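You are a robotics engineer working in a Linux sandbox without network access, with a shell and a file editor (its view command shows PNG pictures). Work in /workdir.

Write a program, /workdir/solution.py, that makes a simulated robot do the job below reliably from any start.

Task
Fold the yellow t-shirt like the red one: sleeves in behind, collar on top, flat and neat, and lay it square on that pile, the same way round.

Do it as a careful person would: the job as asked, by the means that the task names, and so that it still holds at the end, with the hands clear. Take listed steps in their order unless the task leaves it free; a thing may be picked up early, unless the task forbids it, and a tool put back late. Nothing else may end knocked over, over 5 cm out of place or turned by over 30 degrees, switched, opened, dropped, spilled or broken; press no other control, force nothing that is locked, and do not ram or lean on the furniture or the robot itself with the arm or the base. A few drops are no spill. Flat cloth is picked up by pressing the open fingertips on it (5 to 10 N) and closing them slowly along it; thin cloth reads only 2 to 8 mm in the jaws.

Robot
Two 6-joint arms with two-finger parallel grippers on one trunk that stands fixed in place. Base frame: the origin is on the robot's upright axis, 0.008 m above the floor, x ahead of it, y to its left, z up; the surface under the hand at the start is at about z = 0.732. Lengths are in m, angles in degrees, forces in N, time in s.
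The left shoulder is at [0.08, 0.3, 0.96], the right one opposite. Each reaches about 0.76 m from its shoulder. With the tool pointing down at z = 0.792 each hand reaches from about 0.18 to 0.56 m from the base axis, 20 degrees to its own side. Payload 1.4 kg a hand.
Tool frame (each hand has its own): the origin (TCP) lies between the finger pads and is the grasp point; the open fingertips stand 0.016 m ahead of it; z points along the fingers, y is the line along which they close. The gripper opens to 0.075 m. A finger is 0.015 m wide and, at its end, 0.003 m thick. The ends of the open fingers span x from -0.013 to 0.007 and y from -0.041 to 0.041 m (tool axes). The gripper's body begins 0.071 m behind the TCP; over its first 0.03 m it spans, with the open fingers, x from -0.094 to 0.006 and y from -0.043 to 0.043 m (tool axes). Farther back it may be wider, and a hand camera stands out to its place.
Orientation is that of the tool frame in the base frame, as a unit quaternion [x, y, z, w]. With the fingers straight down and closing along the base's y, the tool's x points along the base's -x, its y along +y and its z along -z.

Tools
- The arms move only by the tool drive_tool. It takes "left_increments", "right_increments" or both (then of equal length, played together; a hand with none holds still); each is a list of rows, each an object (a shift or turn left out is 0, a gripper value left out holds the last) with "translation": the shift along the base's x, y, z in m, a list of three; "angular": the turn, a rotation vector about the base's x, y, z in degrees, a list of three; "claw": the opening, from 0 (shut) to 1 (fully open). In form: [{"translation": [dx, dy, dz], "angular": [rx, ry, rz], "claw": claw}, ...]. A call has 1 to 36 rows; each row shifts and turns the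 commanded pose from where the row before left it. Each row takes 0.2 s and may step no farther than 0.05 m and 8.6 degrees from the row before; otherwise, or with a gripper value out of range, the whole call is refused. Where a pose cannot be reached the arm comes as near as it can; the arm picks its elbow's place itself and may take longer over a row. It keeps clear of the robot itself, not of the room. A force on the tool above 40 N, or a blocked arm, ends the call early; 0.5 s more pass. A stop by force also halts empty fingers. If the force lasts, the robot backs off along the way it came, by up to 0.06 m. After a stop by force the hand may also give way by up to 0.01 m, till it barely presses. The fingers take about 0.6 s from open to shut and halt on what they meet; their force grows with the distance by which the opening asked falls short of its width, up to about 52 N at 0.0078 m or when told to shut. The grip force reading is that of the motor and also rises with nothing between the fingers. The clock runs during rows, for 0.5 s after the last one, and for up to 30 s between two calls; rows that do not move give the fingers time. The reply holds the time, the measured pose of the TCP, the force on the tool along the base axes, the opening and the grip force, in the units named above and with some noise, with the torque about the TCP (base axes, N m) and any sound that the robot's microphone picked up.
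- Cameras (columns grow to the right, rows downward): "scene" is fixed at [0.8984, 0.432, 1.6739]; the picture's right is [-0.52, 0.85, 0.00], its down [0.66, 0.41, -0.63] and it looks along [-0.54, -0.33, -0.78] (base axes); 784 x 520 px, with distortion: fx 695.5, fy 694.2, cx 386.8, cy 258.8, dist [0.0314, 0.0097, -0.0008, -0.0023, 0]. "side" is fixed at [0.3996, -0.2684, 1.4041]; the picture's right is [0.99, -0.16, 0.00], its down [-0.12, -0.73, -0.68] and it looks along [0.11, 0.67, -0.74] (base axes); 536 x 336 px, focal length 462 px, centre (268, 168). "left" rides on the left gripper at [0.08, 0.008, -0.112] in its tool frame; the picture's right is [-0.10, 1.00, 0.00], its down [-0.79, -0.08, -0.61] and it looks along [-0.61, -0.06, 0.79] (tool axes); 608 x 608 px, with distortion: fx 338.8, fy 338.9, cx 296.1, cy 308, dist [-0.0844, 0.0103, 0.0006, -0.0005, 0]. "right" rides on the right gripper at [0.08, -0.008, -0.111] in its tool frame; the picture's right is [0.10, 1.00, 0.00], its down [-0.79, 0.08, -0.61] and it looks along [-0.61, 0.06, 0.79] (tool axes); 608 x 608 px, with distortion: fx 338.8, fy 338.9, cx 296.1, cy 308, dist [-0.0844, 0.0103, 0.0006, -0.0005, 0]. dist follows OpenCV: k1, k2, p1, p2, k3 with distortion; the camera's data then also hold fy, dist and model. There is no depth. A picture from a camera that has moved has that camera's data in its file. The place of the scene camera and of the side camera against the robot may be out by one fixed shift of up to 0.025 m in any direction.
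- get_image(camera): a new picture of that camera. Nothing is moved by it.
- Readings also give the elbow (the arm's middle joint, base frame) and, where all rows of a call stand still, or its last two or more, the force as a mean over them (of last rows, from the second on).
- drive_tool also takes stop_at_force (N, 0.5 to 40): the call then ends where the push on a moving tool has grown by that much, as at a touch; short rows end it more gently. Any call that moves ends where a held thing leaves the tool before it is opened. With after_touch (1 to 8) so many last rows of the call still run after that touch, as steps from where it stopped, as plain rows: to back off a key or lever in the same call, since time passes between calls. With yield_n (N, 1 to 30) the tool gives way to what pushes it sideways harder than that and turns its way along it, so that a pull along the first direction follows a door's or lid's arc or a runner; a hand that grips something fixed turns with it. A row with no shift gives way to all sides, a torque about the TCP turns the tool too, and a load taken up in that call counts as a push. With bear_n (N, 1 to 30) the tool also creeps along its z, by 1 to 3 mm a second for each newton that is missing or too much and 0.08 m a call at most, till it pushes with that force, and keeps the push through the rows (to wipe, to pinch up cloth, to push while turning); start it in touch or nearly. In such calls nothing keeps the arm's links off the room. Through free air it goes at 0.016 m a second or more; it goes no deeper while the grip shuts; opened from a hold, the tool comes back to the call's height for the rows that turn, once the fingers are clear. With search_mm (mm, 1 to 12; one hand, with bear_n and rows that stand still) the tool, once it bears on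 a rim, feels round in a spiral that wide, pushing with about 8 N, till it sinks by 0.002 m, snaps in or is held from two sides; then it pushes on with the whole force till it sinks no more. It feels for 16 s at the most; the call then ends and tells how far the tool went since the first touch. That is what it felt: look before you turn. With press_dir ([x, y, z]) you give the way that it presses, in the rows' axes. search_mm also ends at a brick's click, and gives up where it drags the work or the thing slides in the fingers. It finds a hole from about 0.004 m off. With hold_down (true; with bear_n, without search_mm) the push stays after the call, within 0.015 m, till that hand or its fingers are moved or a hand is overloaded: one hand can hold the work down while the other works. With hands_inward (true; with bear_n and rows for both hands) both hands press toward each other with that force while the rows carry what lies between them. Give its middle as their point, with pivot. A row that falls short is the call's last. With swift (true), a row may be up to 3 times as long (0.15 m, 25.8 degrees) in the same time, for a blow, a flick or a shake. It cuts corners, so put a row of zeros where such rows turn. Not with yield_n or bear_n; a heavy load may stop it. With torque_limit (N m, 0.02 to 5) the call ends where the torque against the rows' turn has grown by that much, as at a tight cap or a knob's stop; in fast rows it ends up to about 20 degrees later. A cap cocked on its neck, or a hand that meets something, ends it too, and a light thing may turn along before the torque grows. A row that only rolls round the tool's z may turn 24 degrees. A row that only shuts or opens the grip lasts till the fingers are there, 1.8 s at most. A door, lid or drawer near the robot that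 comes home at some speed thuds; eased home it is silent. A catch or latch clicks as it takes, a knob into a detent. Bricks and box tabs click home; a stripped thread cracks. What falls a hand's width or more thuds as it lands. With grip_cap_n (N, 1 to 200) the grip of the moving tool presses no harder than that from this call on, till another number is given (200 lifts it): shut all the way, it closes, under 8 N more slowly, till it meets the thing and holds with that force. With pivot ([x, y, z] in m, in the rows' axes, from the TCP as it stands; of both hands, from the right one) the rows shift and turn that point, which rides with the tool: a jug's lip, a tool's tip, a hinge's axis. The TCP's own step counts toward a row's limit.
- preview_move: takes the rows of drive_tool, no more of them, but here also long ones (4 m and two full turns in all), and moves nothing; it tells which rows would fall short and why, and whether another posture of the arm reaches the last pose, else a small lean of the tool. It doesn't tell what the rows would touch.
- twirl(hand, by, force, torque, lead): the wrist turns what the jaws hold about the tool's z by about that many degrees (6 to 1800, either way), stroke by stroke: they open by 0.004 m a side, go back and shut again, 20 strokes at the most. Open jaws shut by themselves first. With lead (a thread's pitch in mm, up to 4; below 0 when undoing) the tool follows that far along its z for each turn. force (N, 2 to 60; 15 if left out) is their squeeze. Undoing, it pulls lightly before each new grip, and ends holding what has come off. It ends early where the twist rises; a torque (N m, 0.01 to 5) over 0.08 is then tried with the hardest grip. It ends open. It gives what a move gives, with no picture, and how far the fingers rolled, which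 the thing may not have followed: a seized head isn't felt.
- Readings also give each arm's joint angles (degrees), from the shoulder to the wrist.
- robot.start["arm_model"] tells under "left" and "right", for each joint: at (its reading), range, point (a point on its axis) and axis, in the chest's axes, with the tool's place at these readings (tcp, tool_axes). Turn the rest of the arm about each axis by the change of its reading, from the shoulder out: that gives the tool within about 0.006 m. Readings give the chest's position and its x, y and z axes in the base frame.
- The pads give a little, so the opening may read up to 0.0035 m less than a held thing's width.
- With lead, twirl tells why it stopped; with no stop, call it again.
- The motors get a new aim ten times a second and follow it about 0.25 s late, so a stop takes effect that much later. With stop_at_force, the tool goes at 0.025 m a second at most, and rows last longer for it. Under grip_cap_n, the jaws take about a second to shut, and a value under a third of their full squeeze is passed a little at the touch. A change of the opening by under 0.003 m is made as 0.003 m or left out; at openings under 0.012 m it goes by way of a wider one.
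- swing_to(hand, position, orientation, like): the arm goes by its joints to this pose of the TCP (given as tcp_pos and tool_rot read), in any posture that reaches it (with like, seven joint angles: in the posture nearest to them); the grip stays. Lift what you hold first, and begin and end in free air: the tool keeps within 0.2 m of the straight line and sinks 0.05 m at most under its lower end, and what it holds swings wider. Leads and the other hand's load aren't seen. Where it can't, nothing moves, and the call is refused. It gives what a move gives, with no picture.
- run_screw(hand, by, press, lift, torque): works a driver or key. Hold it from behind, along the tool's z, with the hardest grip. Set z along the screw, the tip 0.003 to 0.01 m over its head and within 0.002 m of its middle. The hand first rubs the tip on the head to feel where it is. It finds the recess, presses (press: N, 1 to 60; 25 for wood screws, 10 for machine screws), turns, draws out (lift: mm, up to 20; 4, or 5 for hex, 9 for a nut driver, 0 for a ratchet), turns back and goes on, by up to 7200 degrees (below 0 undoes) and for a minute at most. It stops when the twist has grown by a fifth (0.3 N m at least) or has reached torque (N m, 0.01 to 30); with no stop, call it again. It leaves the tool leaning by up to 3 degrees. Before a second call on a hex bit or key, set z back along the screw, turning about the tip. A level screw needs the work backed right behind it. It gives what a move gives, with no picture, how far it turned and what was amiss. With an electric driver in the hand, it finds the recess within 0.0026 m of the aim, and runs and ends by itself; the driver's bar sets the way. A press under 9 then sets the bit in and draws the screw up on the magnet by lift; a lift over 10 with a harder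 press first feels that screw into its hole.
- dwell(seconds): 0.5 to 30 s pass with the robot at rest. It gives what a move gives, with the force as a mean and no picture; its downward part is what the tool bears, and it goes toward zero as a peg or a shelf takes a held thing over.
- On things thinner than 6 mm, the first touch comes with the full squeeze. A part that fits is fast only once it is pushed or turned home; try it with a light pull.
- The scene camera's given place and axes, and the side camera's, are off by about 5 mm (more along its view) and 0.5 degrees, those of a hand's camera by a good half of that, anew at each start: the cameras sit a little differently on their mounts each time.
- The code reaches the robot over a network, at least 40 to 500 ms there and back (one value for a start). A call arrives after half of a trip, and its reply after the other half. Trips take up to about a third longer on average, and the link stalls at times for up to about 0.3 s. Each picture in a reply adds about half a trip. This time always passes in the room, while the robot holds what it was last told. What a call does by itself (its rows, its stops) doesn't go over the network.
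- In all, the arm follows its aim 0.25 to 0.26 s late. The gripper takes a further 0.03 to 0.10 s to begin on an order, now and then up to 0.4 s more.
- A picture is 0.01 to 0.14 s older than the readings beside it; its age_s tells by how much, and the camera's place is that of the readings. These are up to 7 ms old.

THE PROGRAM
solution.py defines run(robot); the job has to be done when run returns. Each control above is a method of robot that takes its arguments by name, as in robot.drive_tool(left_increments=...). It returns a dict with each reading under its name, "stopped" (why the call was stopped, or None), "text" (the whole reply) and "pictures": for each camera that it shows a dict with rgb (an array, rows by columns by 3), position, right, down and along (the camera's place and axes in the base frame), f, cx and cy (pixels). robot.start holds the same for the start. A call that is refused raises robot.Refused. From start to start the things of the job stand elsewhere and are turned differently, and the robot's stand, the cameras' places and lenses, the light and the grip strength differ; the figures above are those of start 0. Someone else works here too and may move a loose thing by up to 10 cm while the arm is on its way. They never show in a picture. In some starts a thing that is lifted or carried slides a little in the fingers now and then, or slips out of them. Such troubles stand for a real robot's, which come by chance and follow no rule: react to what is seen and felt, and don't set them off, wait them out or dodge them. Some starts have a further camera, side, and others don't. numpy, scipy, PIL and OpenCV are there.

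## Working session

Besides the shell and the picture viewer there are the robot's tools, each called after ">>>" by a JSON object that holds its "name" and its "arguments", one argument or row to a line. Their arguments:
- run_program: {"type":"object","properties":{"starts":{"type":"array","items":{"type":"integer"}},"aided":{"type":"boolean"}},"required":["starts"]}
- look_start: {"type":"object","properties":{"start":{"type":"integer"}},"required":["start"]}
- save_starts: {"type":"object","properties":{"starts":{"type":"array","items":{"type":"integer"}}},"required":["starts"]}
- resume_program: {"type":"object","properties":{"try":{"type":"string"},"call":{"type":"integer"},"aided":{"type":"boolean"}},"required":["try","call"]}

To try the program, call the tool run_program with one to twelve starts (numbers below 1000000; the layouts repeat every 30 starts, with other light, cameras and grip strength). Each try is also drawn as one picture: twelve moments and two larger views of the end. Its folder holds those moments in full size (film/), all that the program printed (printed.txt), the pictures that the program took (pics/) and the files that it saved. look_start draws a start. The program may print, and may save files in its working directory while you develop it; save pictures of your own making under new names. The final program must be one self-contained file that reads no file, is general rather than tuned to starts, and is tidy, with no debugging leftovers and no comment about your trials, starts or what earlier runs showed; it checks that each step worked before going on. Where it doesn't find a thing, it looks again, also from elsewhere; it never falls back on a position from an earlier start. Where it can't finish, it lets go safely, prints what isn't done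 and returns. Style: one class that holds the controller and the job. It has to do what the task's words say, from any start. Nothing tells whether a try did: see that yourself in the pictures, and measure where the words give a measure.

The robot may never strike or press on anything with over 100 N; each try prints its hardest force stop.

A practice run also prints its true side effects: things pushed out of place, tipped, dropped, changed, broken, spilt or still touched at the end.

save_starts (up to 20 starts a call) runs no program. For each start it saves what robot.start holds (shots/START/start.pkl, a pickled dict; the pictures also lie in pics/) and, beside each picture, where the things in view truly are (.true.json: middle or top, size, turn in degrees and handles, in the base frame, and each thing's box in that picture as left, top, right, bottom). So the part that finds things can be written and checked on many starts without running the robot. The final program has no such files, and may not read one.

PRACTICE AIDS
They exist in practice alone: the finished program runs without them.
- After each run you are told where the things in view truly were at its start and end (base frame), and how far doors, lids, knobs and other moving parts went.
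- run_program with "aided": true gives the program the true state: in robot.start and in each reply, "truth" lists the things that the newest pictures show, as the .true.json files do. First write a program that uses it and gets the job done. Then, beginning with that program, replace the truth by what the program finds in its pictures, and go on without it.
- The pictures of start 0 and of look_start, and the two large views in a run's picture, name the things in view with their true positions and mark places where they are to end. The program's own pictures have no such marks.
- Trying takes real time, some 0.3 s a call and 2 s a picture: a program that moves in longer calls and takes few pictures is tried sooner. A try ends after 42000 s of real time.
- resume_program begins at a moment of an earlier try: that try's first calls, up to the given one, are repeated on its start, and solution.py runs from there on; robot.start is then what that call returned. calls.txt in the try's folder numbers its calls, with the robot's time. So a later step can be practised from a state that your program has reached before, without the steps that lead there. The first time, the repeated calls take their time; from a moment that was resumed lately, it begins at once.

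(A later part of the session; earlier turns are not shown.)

View /workdir/pics/m.png

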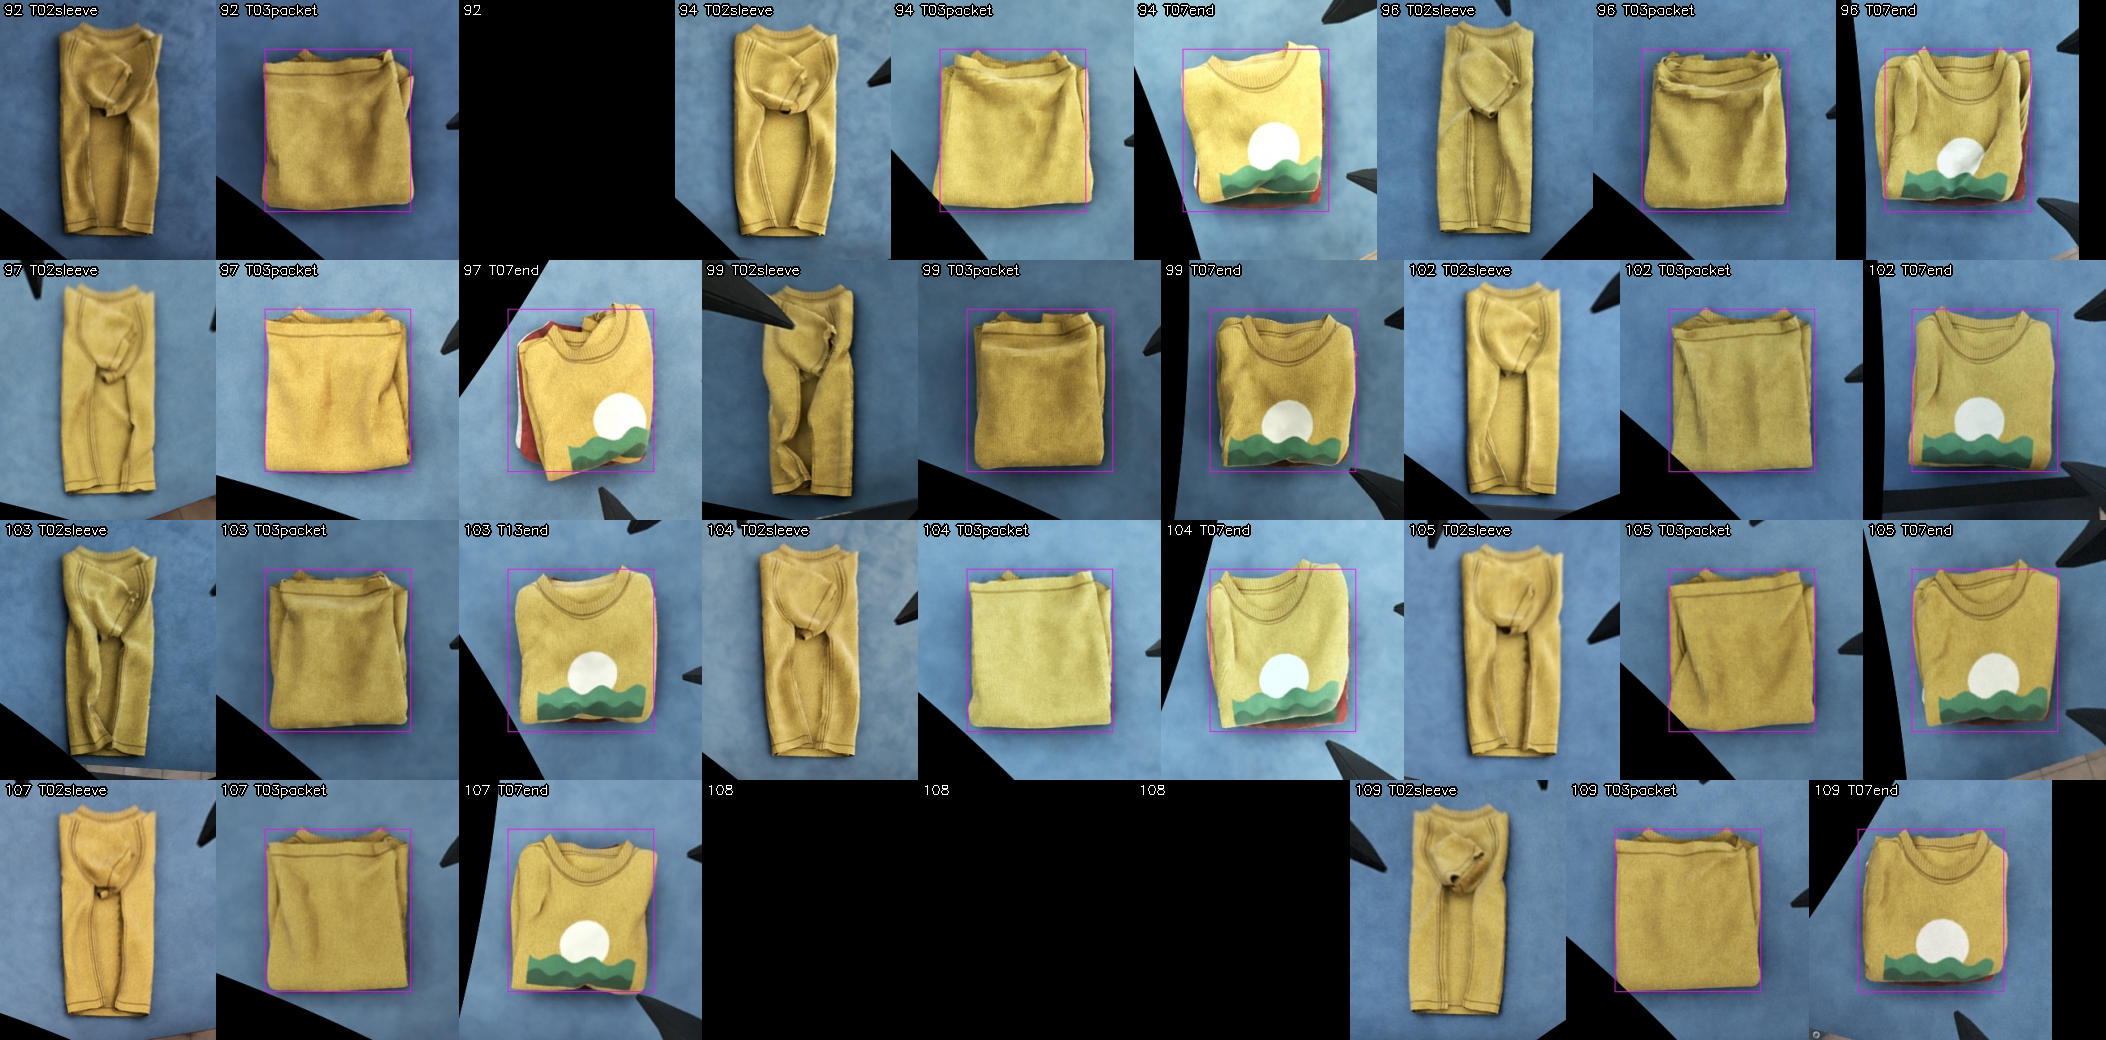

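```bash
cd /workdir && cat src/a_head.py
```

```text
"""Folds a t-shirt that lies back up and lays it on a pile of folded ones."""
import re
from contextlib import suppress
from itertools import product
from types import SimpleNamespace as Record

import cv2
import numpy as np
from scipy.ndimage import map_coordinates
from scipy.optimize import minimize
from scipy.spatial.transform import Rotation

UP = np.array([0.0, 0.0, 1.0])
SIDE = {"left": 1, "right": -1}
OTHER = {"left": "right", "right": "left"}

OPEN = 0.075                                        # widest opening of the jaws
TIP = np.array([-0.003, 0.0, 0.016])                # between the fingertips, tool frame
CAMERA = np.array([0.083, 0.0, -0.127])             # from the fingertips, tool axes
STIFFNESS = np.array([80.0, 80, 80, 10, 10, 10])    # of the joints, N m / rad
STICTION = np.radians([0.13, 0.38, 0.38, 0.2, 0.25, 0.25])
TRUNK_EDGE = np.array([0.095, 0.0, -0.065])         # its upper front edge, from an arm's first joint
HAND_BALLS = np.array([[0.085, 0, -0.135, 0.032], [-0.045, 0.02, -0.105, 0.04], [-0.045, -0.02, -0.105, 0.04],
                       [0, 0, -0.147, 0.06], [0, 0, -0.04, 0.032]])     # from the fingertips, with radius
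LEANS = sorted(product(range(-32, 61, 4), (0, -8, 8)), key=lambda lean: abs(lean[0]) + 2 * abs(lean[1]))
# What is fitted for each arm: joint zeros, sags, shift of the arm, shift and turn of its camera.
FIT_SPREAD = [0.01] * 3 + [0.05, 0.03, 0.035] + [0.002] * 3 + [0.03] * 3 + [0.003, 0.003, 0.006] + [0.005] * 3

HEM_CLEAR = 0.236                                   # least x at which both hands can take the hem
HEM_BITE = 0.021
PACKET_RIM = 0.015                                  # height of the folded shirt's outline
PILE_RIM = 0.035                                    # height of the top shirt's outline
CELL = 0.002                                        # of the top-down map
MAP_X, MAP_Y = np.meshgrid(np.arange(0.9, 0.08, -CELL), np.arange(0.7, -0.8, -CELL), indexing="ij")


def heading(degrees):
    return np.array([np.cos(np.radians(degrees)), np.sin(np.radians(degrees)), 0.0])


def bearing(vector):
    return np.degrees(np.arctan2(vector[1], vector[0]))


def wrap(degrees):
    return (degrees + 180) % 360 - 180


def attitude(yaw, pitch=0.0, roll=0.0):
    """Fingers down, hand facing yaw; they lean ahead by pitch and to its left by roll."""
    return Rotation.from_euler("ZXY", [yaw, roll, -pitch], degrees=True).as_matrix() * [-1, 1, -1]


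def flipped(yaw, skew, dip, lean):
    """The hand on a packet that lies to its left (lean 1), hangs from it (0) or lies to its right (-1)."""
    return Rotation.from_euler("Z", yaw, degrees=True).as_matrix() @ Rotation.from_euler(
        "XYX", [90 * lean, -skew, -dip * lean], degrees=True).as_matrix() * [-1, 1, -1]


def turn(rotvec):
    return cv2.Rodrigues(np.asarray(rotvec, float))[0]


def turn_between(start, end):
    return Rotation.from_matrix(end @ start.T).as_rotvec()


def pose(tip, axes, width, press=0.0, rows=1):
    """A waypoint: true fingertip place, tool axes, opening, downward push in N, fewest rows."""
    return Record(tip=np.array(tip, float), axes=axes, width=width, press=press, rows=rows)


def frame(origin, yaw):
    """A level frame: u runs along yaw (hem to collar), v to the left of it."""
    return Record(origin=np.array(origin, float), yaw=yaw, axes=np.array([heading(yaw), heading(yaw + 90), UP]))


def spot(within, u, v, z=0.0):
    return within.origin + np.array([u, v, z]) @ within.axes


def local(within, points):
    return ((points - within.origin) @ within.axes[:2].T).T


class ShirtFolder:
    def __init__(self, robot):
        self.robot = robot
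        self.reading = robot.start
        self.table = 0.74
        self.table_top = self.cloth = self.shirt = self.cut = self.pile = None
        self.arms = {hand: self.build_arm(hand) for hand in SIDE}
        for hand in SIDE:
            self.resync(hand)

    # ------------------------------------------------------------------ kinematics

    def build_arm(self, hand):
        model = self.robot.start["arm_model"][hand]
        chest = np.array(self.robot.start["chest position"])
        used = [i for i, axis in enumerate(model["axis"]) if np.linalg.norm(axis) > 0.5]
        axis = np.array(model["axis"])[used]
        axes = Rotation.from_matrix(np.array(model["tool_axes"]).T).as_matrix()
        return Record(used=used, at=np.radians(model["at"])[used], range=np.radians(model["range"])[used],
                      point=np.array(model["point"])[used] + chest,
                      axis=axis / np.linalg.norm(axis, axis=1)[:, None],
                      tip=np.array(model["tcp"]) + chest + axes @ TIP, axes=axes,
                      fit=np.zeros(18), way=np.zeros(6), width=OPEN, adrift=False)

    def joints(self, hand):
        return np.radians(self.reading[hand + "_joint angles"])[self.arms[hand].used]

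    def forward(self, hand, q):
        """Fingertip, tool axes, Jacobian at the fingertip and the joints' places."""
        arm = self.arms[hand]
        rot, shift, points, axes = np.eye(3), np.zeros(3), np.zeros((6, 3)), np.zeros((6, 3))
        for i in range(6):
            points[i], axes[i] = rot @ arm.point[i] + shift, rot @ arm.axis[i]
            rot = rot @ turn(arm.axis[i] * (q[i] - arm.at[i]))
            shift = points[i] - rot @ arm.point[i]
        tip = rot @ arm.tip + shift
        return tip, rot @ arm.axes, np.vstack([np.cross(axes, tip - points).T, axes.T]), points

    def inverse(self, hand, tip, axes, q=None):
        """True joint angles for a true pose, and whether they reach it."""
        arm = self.arms[hand]
        tip = tip - arm.fit[9:12]
        if q is None:
            swing = np.radians(bearing(tip - arm.point[0])) * arm.axis[0, 2]
            q = np.r_[swing, np.radians([35, 90, 40, 90, 0])]
        weight = np.array([1, 1, 1, 0.2, 0.2, 0.2])
        for _ in range(25):
            at, at_axes, jacobian, _ = self.forward(hand, q)
            error = np.r_[tip - at, turn_between(at_axes, axes)] * weight
            if np.linalg.norm(error) < 2e-4:
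                return q, True
            jacobian = jacobian * weight[:, None]
            step = np.linalg.solve(jacobian.T @ jacobian + 1e-4 * np.eye(6), jacobian.T @ error)
            q = np.clip(q + step * min(1, 0.5 / np.abs(step).max()), *arm.range.T)
        return q, False

    def error_terms(self, hand, q):
        """Maps six zero errors and three sags under gravity to the joints' errors."""
        tip, _, jacobian, points = self.forward(hand, q)
        masses = np.array([1.0, 0.6, 0.4, 0.4, 0.6])
        centres = np.vstack([points[2:], (tip + points[5]) / 2])
        terms = np.eye(6, 9)
        for j in (1, 2, 3):
            lever = masses[j - 1:] @ (centres[j - 1:] - points[j])
            terms[j, 5 + j] = np.cross(lever, -9.8 * UP) @ jacobian[3:, j]
        return terms

    def joint_error(self, hand, q):
        return self.error_terms(hand, q) @ self.arms[hand].fit[:9]

    def twist_terms(self, hand, q, point):
        """Maps the joints' errors and a shift of the arm to the shift and turn of a point on the tool."""
        _, _, jacobian, points = self.forward(hand, q)
        by_joint = np.vstack([np.cross(jacobian[3:].T, point - points).T, jacobian[3:]])
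        return np.c_[by_joint @ self.error_terms(hand, q), np.eye(6, 3)]

    def true_pose(self, hand):
        axes = Rotation.from_quat(self.reading[hand + "_tool_rot"]).as_matrix()
        tip = self.reading[hand + "_tcp_pos"] + axes @ TIP
        twist = self.twist_terms(hand, self.joints(hand), tip) @ self.arms[hand].fit[:12]
        return pose(tip + twist[:3], turn(twist[3:]) @ axes, self.arms[hand].width)

    def comfortable(self, hand, tip, axes):
        """Whether a pose is reached well inside the joints' ranges and clear of the trunk."""
        arm = self.arms[hand]
        if np.linalg.norm(tip - 0.18 * axes[:, 2] - arm.point[0]) > 0.57:
            return False
        q, reached = self.inverse(hand, tip, axes)
        q = q - self.joint_error(hand, q)
        low, high = arm.range.T + np.radians([[5, 5, 22, 5, 12, 4], [-5, -5, -12, -4, -12, -4]])
        if not reached or np.any(q < low) or np.any(q > high):
            return False
        tip, axes = self.forward(hand, q)[:2]
        beyond = np.maximum(tip + HAND_BALLS[:, :3] @ axes.T - arm.point[0] - TRUNK_EDGE, 0)
        return bool(np.all(np.hypot(beyond[:, 0], beyond[:, 2]) > HAND_BALLS[:, 3]))

    # ---------------------------------------------------------------------- motion

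    def resync(self, hand, way=0.0):
        """Works the commanded pose out from the measured one, which lags by friction the way the joints went."""
        arm, q = self.arms[hand], self.joints(hand)
        lag = self.forward(hand, q)[2] @ (STICTION * way)
        arm.command = (self.reading[hand + "_tcp_pos"] + lag[:3],
                       turn(lag[3:]) @ Rotation.from_quat(self.reading[hand + "_tool_rot"]).as_matrix())
        arm.goal, arm.q, arm.way = self.true_pose(hand), q + self.joint_error(hand, q), way

    def anchor(self, hand):
        """Gives the commanded pose outright, so that the robot's and this program's agree exactly."""
        arm = self.arms[hand]
        with suppress(self.robot.Refused):
            self.reading = self.robot.swing_to(
                hand=hand, position=arm.command[0].tolist(), like=list(self.reading[hand + "_joint angles"]),
                orientation=Rotation.from_matrix(arm.command[1]).as_quat().tolist())
            arm.adrift = False

    def row_to(self, hand, goal):
        """One row toward a true pose, allowing for joint errors, friction and the push asked."""
        arm = self.arms[hand]
        q, _ = self.inverse(hand, goal.tip, goal.axes, arm.q)
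        arm.way = np.clip(arm.way + (q - arm.q) / np.radians(0.4), -1, 1)
        tip, axes, jacobian, _ = self.forward(hand, q)
        aim = q - self.joint_error(hand, q) + STICTION * arm.way - goal.press * jacobian[2] / STIFFNESS
        aim_tip, aim_axes = self.forward(hand, aim)[:2]
        axes = aim_axes @ axes.T @ goal.axes
        tcp = goal.tip - arm.fit[9:12] + aim_tip - tip - axes @ TIP
        shift, spin = tcp - arm.command[0], turn_between(arm.command[1], axes)
        shift *= min(1, 0.0495 / (np.linalg.norm(shift) + 1e-9))
        spin *= min(1, np.radians(8.5) / (np.linalg.norm(spin) + 1e-9))
        row = {"translation": shift.tolist(), "angular": np.degrees(spin).tolist()}
        if goal.width != arm.width:
            row["claw"] = float(np.clip(goal.width / OPEN, 0, 1))
        arm.command = (arm.command[0] + shift, turn(spin) @ arm.command[1])
        arm.q, arm.goal, arm.width, goal.way = q, goal, goal.width, arm.way
        return row

    def move(self, paths, step=0.035, patience=0):
        """Plays a list of waypoints for each hand named; False at a stop or after more short rows than patience."""
        goals = {hand: [self.arms[hand].goal] for hand in paths}
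        for ends in zip(*paths.values()):
            starts = [part[-1] for part in goals.values()]
            spins = [turn_between(a.axes, b.axes) for a, b in zip(starts, ends)]
            count = int(np.ceil(max(max(np.linalg.norm(b.tip - a.tip) / step, np.degrees(np.linalg.norm(s)) / 7.5,
                                        b.rows) for a, b, s in zip(starts, ends, spins))))
            for part, a, b, spin in zip(goals.values(), starts, ends, spins):
                part += [pose(a.tip + t * (b.tip - a.tip), turn(t * spin) @ a.axes, a.width + t * (b.width - a.width),
                              a.press + t * (b.press - a.press)) for t in np.linspace(0, 1, count + 1)[1:]]
        first, total = 1, max(map(len, goals.values()))
        while first < total:
            self.reading = self.robot.drive_tool(**{
                hand + "_increments": [self.row_to(hand, goal) for goal in part[first:first + 36]]
                for hand, part in goals.items()})
            stopped = self.reading["stopped"]
            if not stopped and "out of reach" not in self.reading["text"]:
                first += 36
                continue
            row = re.search(r"row (\d+)", self.reading["text"])
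            first = min(total, first + (max(1, int(row[1])) if row else 36))
            for hand, part in goals.items():
                self.arms[hand].width, self.arms[hand].adrift = part[first - 1].width, True
                self.resync(hand, 0.0 if stopped else part[first - 1].way)
            if stopped or not patience:
                return False
            patience -= 1
        return True

    def travel(self, goals):
        """Takes hands to poses through free air, their joints turning evenly."""
        paths = {}
        for hand, goal in goals.items():
            arm = self.arms[hand]
            paths[hand] = []
            for q in np.linspace(arm.q, self.inverse(hand, goal.tip, goal.axes)[0], 5)[1:-1]:
                tip, axes = self.forward(hand, q)[:2]
                tip = tip + arm.fit[9:12]
                tip[2] = max(tip[2], min(arm.goal.tip[2], goal.tip[2]))
                paths[hand].append(pose(tip, axes, goal.width))
            paths[hand].append(goal)
        arrived = self.move(paths, step=0.045)
        for hand in goals:
            if arrived and self.arms[hand].adrift:
                self.anchor(hand)
        return arrived

    def rest(self):
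        self.reading = self.robot.dwell(seconds=0.5)

    def step_aside(self, hand):
        return self.travel({hand: pose([0.27, 0.35 * SIDE[hand], 1.01], attitude(-45 * SIDE[hand], 18), OPEN)})

    def touch_table(self, hand, place):
        """Feels for the bare table at a place; lists the touch, if there was one, for adjust."""
        arm = self.arms[hand]
        above = pose(place + 0.1 * UP, attitude(bearing(place - arm.point[0])), 0)
        self.travel({hand: above})
        self.move({hand: [pose(place + 0.02 * UP, above.axes, 0)]})
        self.reading = self.robot.drive_tool(
            **{hand + "_increments": [{"translation": [0, 0, -0.003]}] * 20}, stop_at_force=7)
        self.resync(hand)
        terms = self.twist_terms(hand, self.joints(hand), arm.goal.tip)[2]
        touched = self.reading["stopped"] and abs(arm.goal.tip[2] - self.table) < 0.012
        felt = [(hand, arm.goal.tip[2] - terms @ arm.fit[:12], terms)] if touched else []
        self.move({hand: [above]})
        return felt

    # --------------------------------------------------------------------- cameras

    def picture(self, hand):
        """A picture of a hand's camera, with what is needed to correct its pose."""
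        shot = self.robot.get_image(camera=hand)["pictures"][hand]
        place = np.array(shot["position"], float)
        axes = Rotation.from_matrix(np.array([shot["right"], shot["down"], shot["along"]]).T).as_matrix()
        terms = np.c_[self.twist_terms(hand, self.joints(hand), place), np.kron(np.eye(2), axes)]
        return Record(hand=hand, shot=shot, rgb=np.asarray(shot["rgb"]), place=place, axes=axes, terms=terms)

    def camera_pose(self, view):
        twist = view.terms @ self.arms[view.hand].fit
        return view.place + twist[:3], turn(twist[3:]) @ view.axes

    def project(self, view, points):
        place, axes = self.camera_pose(view)
        seen = ((points - place) @ axes).astype(np.float32)
        depth = np.maximum(seen[..., 2], 1e-3)
        x, y = np.clip(seen[..., 0] / depth, -1.6, 1.6), np.clip(seen[..., 1] / depth, -1.6, 1.6)
        shot = view.shot
        k1, k2, p1, p2, k3 = map(float, shot.get("dist", np.zeros(5)))
        r2 = x * x + y * y
        gain = 1 + r2 * (k1 + r2 * (k2 + r2 * k3))
        return ((x * gain + 2 * p1 * x * y + p2 * (r2 + 2 * x * x)) * shot["f"] + shot["cx"],
                (y * gain + p1 * (r2 + 2 * y * y) + 2 * p2 * x * y) * shot.get("fy", shot["f"]) + shot["cy"])

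    def from_above(self, view, image, height):
        """An image of a view laid onto the map, as if all that it shows lay at that height."""
        columns, rows = self.project(view, np.stack([MAP_X, MAP_Y, np.full_like(MAP_X, height)], -1))
        return cv2.remap(image, columns.astype(np.float32), rows.astype(np.float32), cv2.INTER_LINEAR)

    @staticmethod
    def colours(view):
        """Masks of the yellow shirt, the red shirt and the table top."""
        hue, saturation, value = cv2.split(cv2.cvtColor(cv2.GaussianBlur(view.rgb, (0, 0), 0.8), cv2.COLOR_RGB2HSV))
        return Record(yellow=(hue >= 15) & (hue <= 38) & (saturation > 70) & (value > 60),
                      red=((hue <= 8) | (hue >= 168)) & (saturation > 95) & (value > 55),
                      table=(hue >= 90) & (hue <= 120) & (saturation > 50) & (value > 70))

    # ----------------------------------------------------------------- calibration

    def table_grain(self, view):
        """The table's mottle in a view, from above, and where it is seen."""
        bare = cv2.erode(self.colours(view).table.astype(np.float32), np.ones((7, 7)))
        grey = np.log(cv2.GaussianBlur(view.rgb.astype(np.float32).sum(2), (0, 0), 0.8) + 10)
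        grey, bare = cv2.split(self.from_above(view, cv2.merge([grey, bare]), self.table))
        near = np.hypot(MAP_X - view.place[0], MAP_Y - view.place[1]) < 2.3 * (view.place[2] - self.table)
        bare = cv2.erode(((bare > 0.99) & near).astype(np.float32), np.ones((5, 5)))
        fine, coarse = (cv2.GaussianBlur(grey * bare, (0, 0), s) / (cv2.GaussianBlur(bare, (0, 0), s) + 1e-6)
                        for s in (1, 4))
        return np.clip(fine - coarse, -0.03, 0.03) * bare, cv2.blur(bare, (37, 37))

    @staticmethod
    def match_grain(first, second, search):
        """Rows of (row, column) in one map and (row, column) of the same mottle in the other."""
        half, found = 18, []
        padded = cv2.copyMakeBorder(second[0], *[search] * 4, cv2.BORDER_CONSTANT)
        shared = ((first[1] > 0.8) & (second[1] > 0.6))[half:-half:half, half:-half:half]
        for i, j in np.argwhere(shared) * half:
            size = 2 * half + 1
            score = cv2.matchTemplate(padded[i:i + size + 2 * search, j:j + size + 2 * search],
                                      first[0][i:i + size, j:j + size], cv2.TM_CCORR_NORMED)
            a, b = np.unravel_index(score.argmax(), score.shape)
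            if score[a, b] > 0.55 and 0 < min(a, b) and max(a, b) < 2 * search:
                da, db = ((s[2] - s[0]) / (4 * s[1] - 2 * s[0] - 2 * s[2] + 1e-9)
                          for s in (score[a - 1:a + 2, b], score[a, b - 1:b + 2]))
                found.append((i + half, j + half, i + half + a + da - search, j + half + b + db - search))
        found = np.array(found).reshape(-1, 4)
        if len(found) < 7:
            return found[:0]
        warp, agree = cv2.findHomography(found[:, :2], found[:, 2:], cv2.RANSAC, 1.0)
        if warp is None or agree.sum() < 7:
            return found[:0]
        found = found[agree[:, 0] > 0]
        return found[np.linspace(0, len(found) - 1, min(len(found), 24)).astype(int)]

    def match_views(self, views, search):
        """Pairs of sight lines, in their cameras' axes, that meet on the table."""
        grains = [self.table_grain(view) for view in views]
        indices, rays = [np.zeros((0, 2), int)], [np.zeros((0, 2, 3))]
        for i in range(len(views)):
            for j in range(i):
                found = self.match_grain(grains[i], grains[j], search)
                pair = []
                for k, cells in ((i, found[:, :2]), (j, found[:, 2:])):
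                    place, axes = self.camera_pose(views[k])
                    pair.append((self.places(cells) - place) @ axes)
                indices.append(np.tile([i, j], (len(found), 1)))
                rays.append(np.stack(pair, 1))
        return np.vstack(indices), np.vstack(rays)

    def places(self, cells):
        """Places on the table of map cells given as rows of (row, column)."""
        return np.c_[[MAP_X[0, 0], MAP_Y[0, 0]] - cells * CELL, np.full(len(cells), self.table)]

    def adjust(self, views, matches, touches=()):
        """Fits both arms' errors and the table's height to matched sight lines and touches."""
        indices, rays = matches
        spread = np.r_[FIT_SPREAD, FIT_SPREAD, 0.03]
        prior = np.r_[np.zeros(36), self.table]
        ahead = {}
        for hand, arm in self.arms.items():
            tip = arm.point[0] + [0.32, 0, -0.1]
            ahead[hand] = self.twist_terms(hand, self.inverse(hand, tip, attitude(0))[0], tip)[:3]

        def misfit(values):
            self.arms["left"].fit, self.arms["right"].fit, self.table = values[:18], values[18:36], values[36]
            places, axes = (np.array(part)[indices] for part in zip(*map(self.camera_pose, views)))
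            sight = np.einsum("nkij,nkj->nki", axes, rays)
            height = places[..., 2:] - self.table
            hits = places[..., :2] - sight[..., :2] * height / sight[..., 2:]
            felt = [(z + terms @ self.arms[hand].fit[:12] - self.table) / 0.0001 for hand, z, terms in touches]
            tips_off = np.ravel([ahead[hand] @ arm.fit[:12] for hand, arm in self.arms.items()])
            return np.r_[((hits[:, 0] - hits[:, 1]) / height.sum(1)).ravel() / 0.002,
                         felt, 8 * tips_off / 0.003, 8 * (values - prior) / spread]

        values = np.r_[self.arms["left"].fit, self.arms["right"].fit, self.table]
        for _ in range(8):
            rest = misfit(values)
            slope = np.array([(misfit(values + 1e-6 * unit) - rest) / 1e-6 for unit in np.eye(37)]).T
            weight = np.where(np.arange(len(rest)) < 2 * len(rays), 1 / np.sqrt(1 + rest ** 2), 1)
            values = values - np.linalg.solve(slope.T @ (slope * weight[:, None]), slope.T @ (weight * rest))
        return np.median(np.abs(misfit(values)[:2 * len(rays)])) if len(rays) else np.inf

    def look(self, x=0.28, y=0.21, z=1.06, yaw=-25, pitch=18, roll=0):
        """Pictures from both hands: the left one at this pose, the right one at its mirror image."""
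        goals = {hand: pose([x, s * y, z], attitude(s * yaw, pitch, s * roll), OPEN) for hand, s in SIDE.items()}
        if not self.travel(goals):
            for hand, goal in goals.items():
                self.travel({hand: goal})
        self.rest()
        return [self.picture(hand) for hand in SIDE]

    def calibrate(self):
        """Finds how far the arms' readings are off, from the table's mottle in several views."""
        views = []
        for where in ((0.30, 0.30, 0.99, -65, 5, 0), (0.36, 0.17, 0.93, -20, 0, 10), (0.42, 0.13, 0.98, -10, 20, 0),
                      (0.42, 0.28, 0.92, 0, 15, -20), (0.30, 0.30, 0.98, 60, 0, 0), (0.30, 0.17, 0.98, 35, 10, -15),
                      (0.25, 0.20, 1.02, -15, 8, 0), ()):
            views += self.look(*where)
        for search in (28, 6):
            matches = self.match_views(views, search)
            self.adjust(views, matches)
        bare = np.max([self.table_grain(view)[1] for view in views], 0) > 0.95
        bare = self.places(np.argwhere(cv2.erode(bare.astype(np.uint8), np.ones((5, 5)))))
        touches = []
        for hand, arm in self.arms.items():
            away = np.linalg.norm((bare - arm.point[0])[:, :2], axis=1)
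            cost = np.abs(away - 0.38) + 0.1 * np.abs(bare[:, 1] - 0.2 * SIDE[hand]) + (bare[:, 0] < 0.29)
            touches += self.touch_table(hand, bare[cost.argmin()])
            self.step_aside(hand)
        quality = self.adjust(views, matches, touches)
        for hand, arm in self.arms.items():
            arm.goal = self.true_pose(hand)
        self.note("cal", quality, self.table, [t[1] for t in touches])
        return views
```

```bash
cd /workdir && cat src/b_1vision.py
```

```text
    # -------------------------------------------------------------- finding things

    @staticmethod
    def largest(mask, convex=False):
        """A mask's largest patch, with its holes or all its hollows filled."""
        mask = cv2.morphologyEx(mask.astype(np.uint8), cv2.MORPH_OPEN, np.ones((3, 3)))
        outlines = sorted(cv2.findContours(mask, cv2.RETR_EXTERNAL, cv2.CHAIN_APPROX_NONE)[0], key=cv2.contourArea)
        mask[:] = 0
        for outline in outlines[-1:]:
            cv2.fillPoly(mask, [cv2.convexHull(outline) if convex else outline], 1)
        return mask

    def find_table_top(self, views):
        seen = sum(self.from_above(view, self.colours(view).table.astype(np.float32), self.table) for view in views)
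        return cv2.dilate(self.largest(seen > 1.5, convex=True), np.ones((21, 21)))

    def patch(self, views, colour, height):
        """Map mask of the largest patch of a colour that lies so high above the table."""
        votes = 0
        for view in views:
            masks = self.colours(view)
            vote = getattr(masks, colour).astype(np.float32) - masks.table
            slant = np.hypot(MAP_X - view.place[0], MAP_Y - view.place[1]) / (view.place[2] - self.table)
            votes = votes + self.from_above(view, vote, self.table + height) / (1 + slant ** 2) ** 2
        return self.largest(votes * self.table_top > 0.02)

    def unmoved(self, hand, colour, mask, place, radius):
        """Whether a new picture shows a patch of colour, round a place, where its mask has it."""
        view = self.picture(hand)
        masks = self.colours(view)
        seen = self.from_above(view, getattr(masks, colour).astype(np.float32) - masks.table, place[2])
        seen *= self.table_top * (np.hypot(MAP_X - place[0], MAP_Y - place[1]) < radius)
        margin = cv2.getStructuringElement(cv2.MORPH_ELLIPSE, (11, 11))
        wrong = np.where(seen > 0, seen * (1 - cv2.dilate(mask, margin)), -seen * cv2.erode(mask, margin))
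        self.note("WRONG", int(1000 * wrong.sum() / (np.abs(seen).sum() + 1)))
        return wrong.sum() <= 0.05 * np.abs(seen).sum()

    def rim(self, mask):
        return self.places(np.argwhere(mask > cv2.erode(mask, np.ones((3, 3)))))

    @staticmethod
    def on_map(image, points):
        """An image's values at places of the map."""
        cells = ([MAP_X[0, 0], MAP_Y[0, 0]] - points[:, :2]) / CELL
        return map_coordinates(image.astype(np.float32), cells.T, order=1, mode="nearest")

    def measure_shirt(self, mask):
        """The open shirt's frame, from the middle of its hem, and its measures."""
        points = self.places(np.argwhere(mask))
        centre = points.mean(0)

        def symmetry(yaw):
            across = heading(yaw + 90)
            return self.on_map(mask, points[::7] - 2 * np.outer((points[::7] - centre) @ across, across)).mean()

        yaw = max(np.arange(-90, 90, 3), key=symmetry)
        yaw = max(yaw + np.arange(-2, 2.1, 0.25), key=symmetry)
        u, v = local(frame(centre, yaw), points)
        if u[np.abs(v).argmax()] < 0:
            yaw, u, v = wrap(yaw + 180), -u, -v
        hem = np.percentile(u, 0.2)
        u, v = u - hem, np.abs(v)
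        half = np.percentile(v[u < 0.3 * u.max()], 99.5)
        cuff = np.array([[u[i], v[i]] for i in (np.argmax(v - u - (v < half + 0.02)), np.argmax(v + 0.3 * u))])
        return frame(centre + hem * heading(yaw), yaw), Record(length=u.max(), half=half, cuff=cuff,
                                                               symmetry=symmetry(yaw))

    def follow(self, shirt, known, mask):
        """The frame in which a known part of the outline, (u, v), best fits a mask, and the misfit."""
        edge = mask > cv2.erode(mask, np.ones((3, 3)))
        away = np.minimum(cv2.distanceTransform((~edge).astype(np.uint8), cv2.DIST_L2, 5) * CELL, 0.012)
        found = []
        for yaw in shirt.yaw + np.arange(-40, 41, 2):
            cells = np.round(-known.T @ frame(shirt.origin, yaw).axes[:2, :2] / CELL).astype(int)
            corner = cells.min(0)
            stencil = np.zeros(cells.max(0) - corner + 1, np.float32)
            np.add.at(stencil, tuple((cells - corner).T), 1 / len(cells))
            misfit, _, at, _ = cv2.minMaxLoc(cv2.matchTemplate(away, stencil, cv2.TM_CCORR))
            found.append((misfit, *self.places(np.array([at[::-1] - corner]))[0, :2], yaw))
        start = np.array(min(found)[1:])

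        def misfit(values):
            guess = frame([*values[:2], self.table], values[2])
            return self.on_map(away, guess.origin + known.T @ guess.axes[:2]).mean()

        best = minimize(misfit, start, method="Nelder-Mead",
                        options={"initial_simplex": start + np.eye(4, 3) * [CELL, CELL, 1], "maxiter": 50})
        return frame([*best.x[:2], self.table], best.x[2]), best.fun

    @staticmethod
    def box(points, yaw):
        """The tightest rectangle round points, turned within 45 degrees of yaw: its middle frame, with size."""
        centre, _, angle = cv2.minAreaRect(points[:, :2].astype(np.float32))
        middle = frame([*centre, points[0, 2]], yaw + (angle - yaw + 45) % 90 - 45)
        middle.size = np.ptp(local(middle, points), axis=1)
        return middle

    def measure_pile(self, views):
        """The top shirt's middle frame, with its size and mask, or None where it isn't seen."""
        mask = self.largest(self.patch(views, "red", PILE_RIM), convex=True)
        if mask.sum() * CELL ** 2 < 0.008:
            return None
        points = self.places(np.argwhere(mask))
        red = np.max([self.on_map(self.from_above(view, self.colours(view).red.astype(np.float32),
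                                                  self.table + PILE_RIM), points) for view in views], 0)
        # The print lies away from the collar, and the shoulders leave the corners beside it empty.
        to_collar = np.average(points, 0, red) + self.box(points, 0).origin - 2 * points.mean(0)
        pile = self.box(points, bearing(to_collar))
        length, width = pile.size
        pile.mask, pile.whole = mask, len(points) * CELL ** 2 > 0.87 * length * width and length > width > 0.8 * length
        return pile

    def look_down(self, point, first_swing=0):
        """A picture from the right hand, taken from as straight above a point as the arm allows."""
        outward = bearing(point - self.arms["right"].point[0])
        swings = sorted(range(-90, 91, 30), key=lambda swing: abs(swing - first_swing))
        for tilt, far, swing in product((0, 7, 14, 21, 30, 40), (0.37, 0.33), swings):
            lean = turn(np.radians(tilt) * heading(outward - 90))
            axes = lean @ attitude(outward + swing, -14)
            tip = point + far * lean @ UP - axes @ CAMERA
            if self.comfortable("right", tip, axes):
                self.travel({"right": pose(tip, axes, OPEN)})
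                break
        self.rest()
        self.views = [self.picture("right")]
        return self.views

    def find_pile(self):
        """Takes a close look at the pile, and looks round for it if it isn't where it was last seen."""
        for swing in (0, 60, -60, 0):
            self.pile = self.pile or self.measure_pile(self.look(0.3, 0.32, 1.04, 20 + swing / 2, 12))
            if self.pile:
                self.pile = self.measure_pile(self.look_down(spot(self.pile, 0, 0, PILE_RIM), swing))
            if self.pile and self.pile.whole:
                return
            self.note("PILE again", self.pile and self.pile.size)
        raise RuntimeError("the pile can't be made out")

    def survey(self):
        """Maps the yellow cloth; if hardly any is seen, from other places too."""
        views = []
        for where in ((), (0.36, 0.2, 1.04, -10, 22), (0.3, 0.32, 1.04, 20, 12)):
            views += self.look(*where)
            self.views = views
            self.cloth = self.patch(views, "yellow", 0.004)
            if self.cloth.sum() * CELL ** 2 > 0.015:
                return
        raise RuntimeError("the yellow shirt isn't to be seen")

    def find_shirt(self):
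        self.survey()
        for x in (0.24, 0.36, None):
            self.shirt, self.cut = self.measure_shirt(self.cloth)
            self.note("SHIRT", round(self.cut.symmetry, 3), round(self.cut.length, 3))
            if self.cut.symmetry > 0.93:
                return
            if x:
                self.cloth = self.patch(self.look(x, 0.3, 1.04, -45, 18) + self.look(x, 0.15, 1.04, 0, 18), "yellow", 0.004)
        raise RuntimeError("the yellow shirt doesn't lie spread out")

    def track(self, known):
        """Finds the shirt's frame anew by a part of its outline, (u, v), that hasn't changed shape."""
        self.survey()
        self.shirt, misfit = self.follow(self.shirt, known, self.cloth)
        self.note("follow", self.shirt.origin, self.shirt.yaw, misfit)

    def outline(self):
        return local(self.shirt, self.rim(self.cloth))

    def measure_packet(self, point, yaw):
        """The middle frame, with size, of the folded shirt near a point at the height of its outline."""
        for swing in (0, 60, -60):
            self.cloth = self.patch(self.look_down(point, swing), "yellow", point[2] - self.table)
            if self.cloth.sum() * CELL ** 2 < 0.01:
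                self.survey()
            packet = self.box(self.rim(self.cloth), yaw)
            if np.linalg.norm(local(packet, point)) < 0.035:
                break
            point = np.r_[packet.origin[:2], point[2]]
        return packet
```

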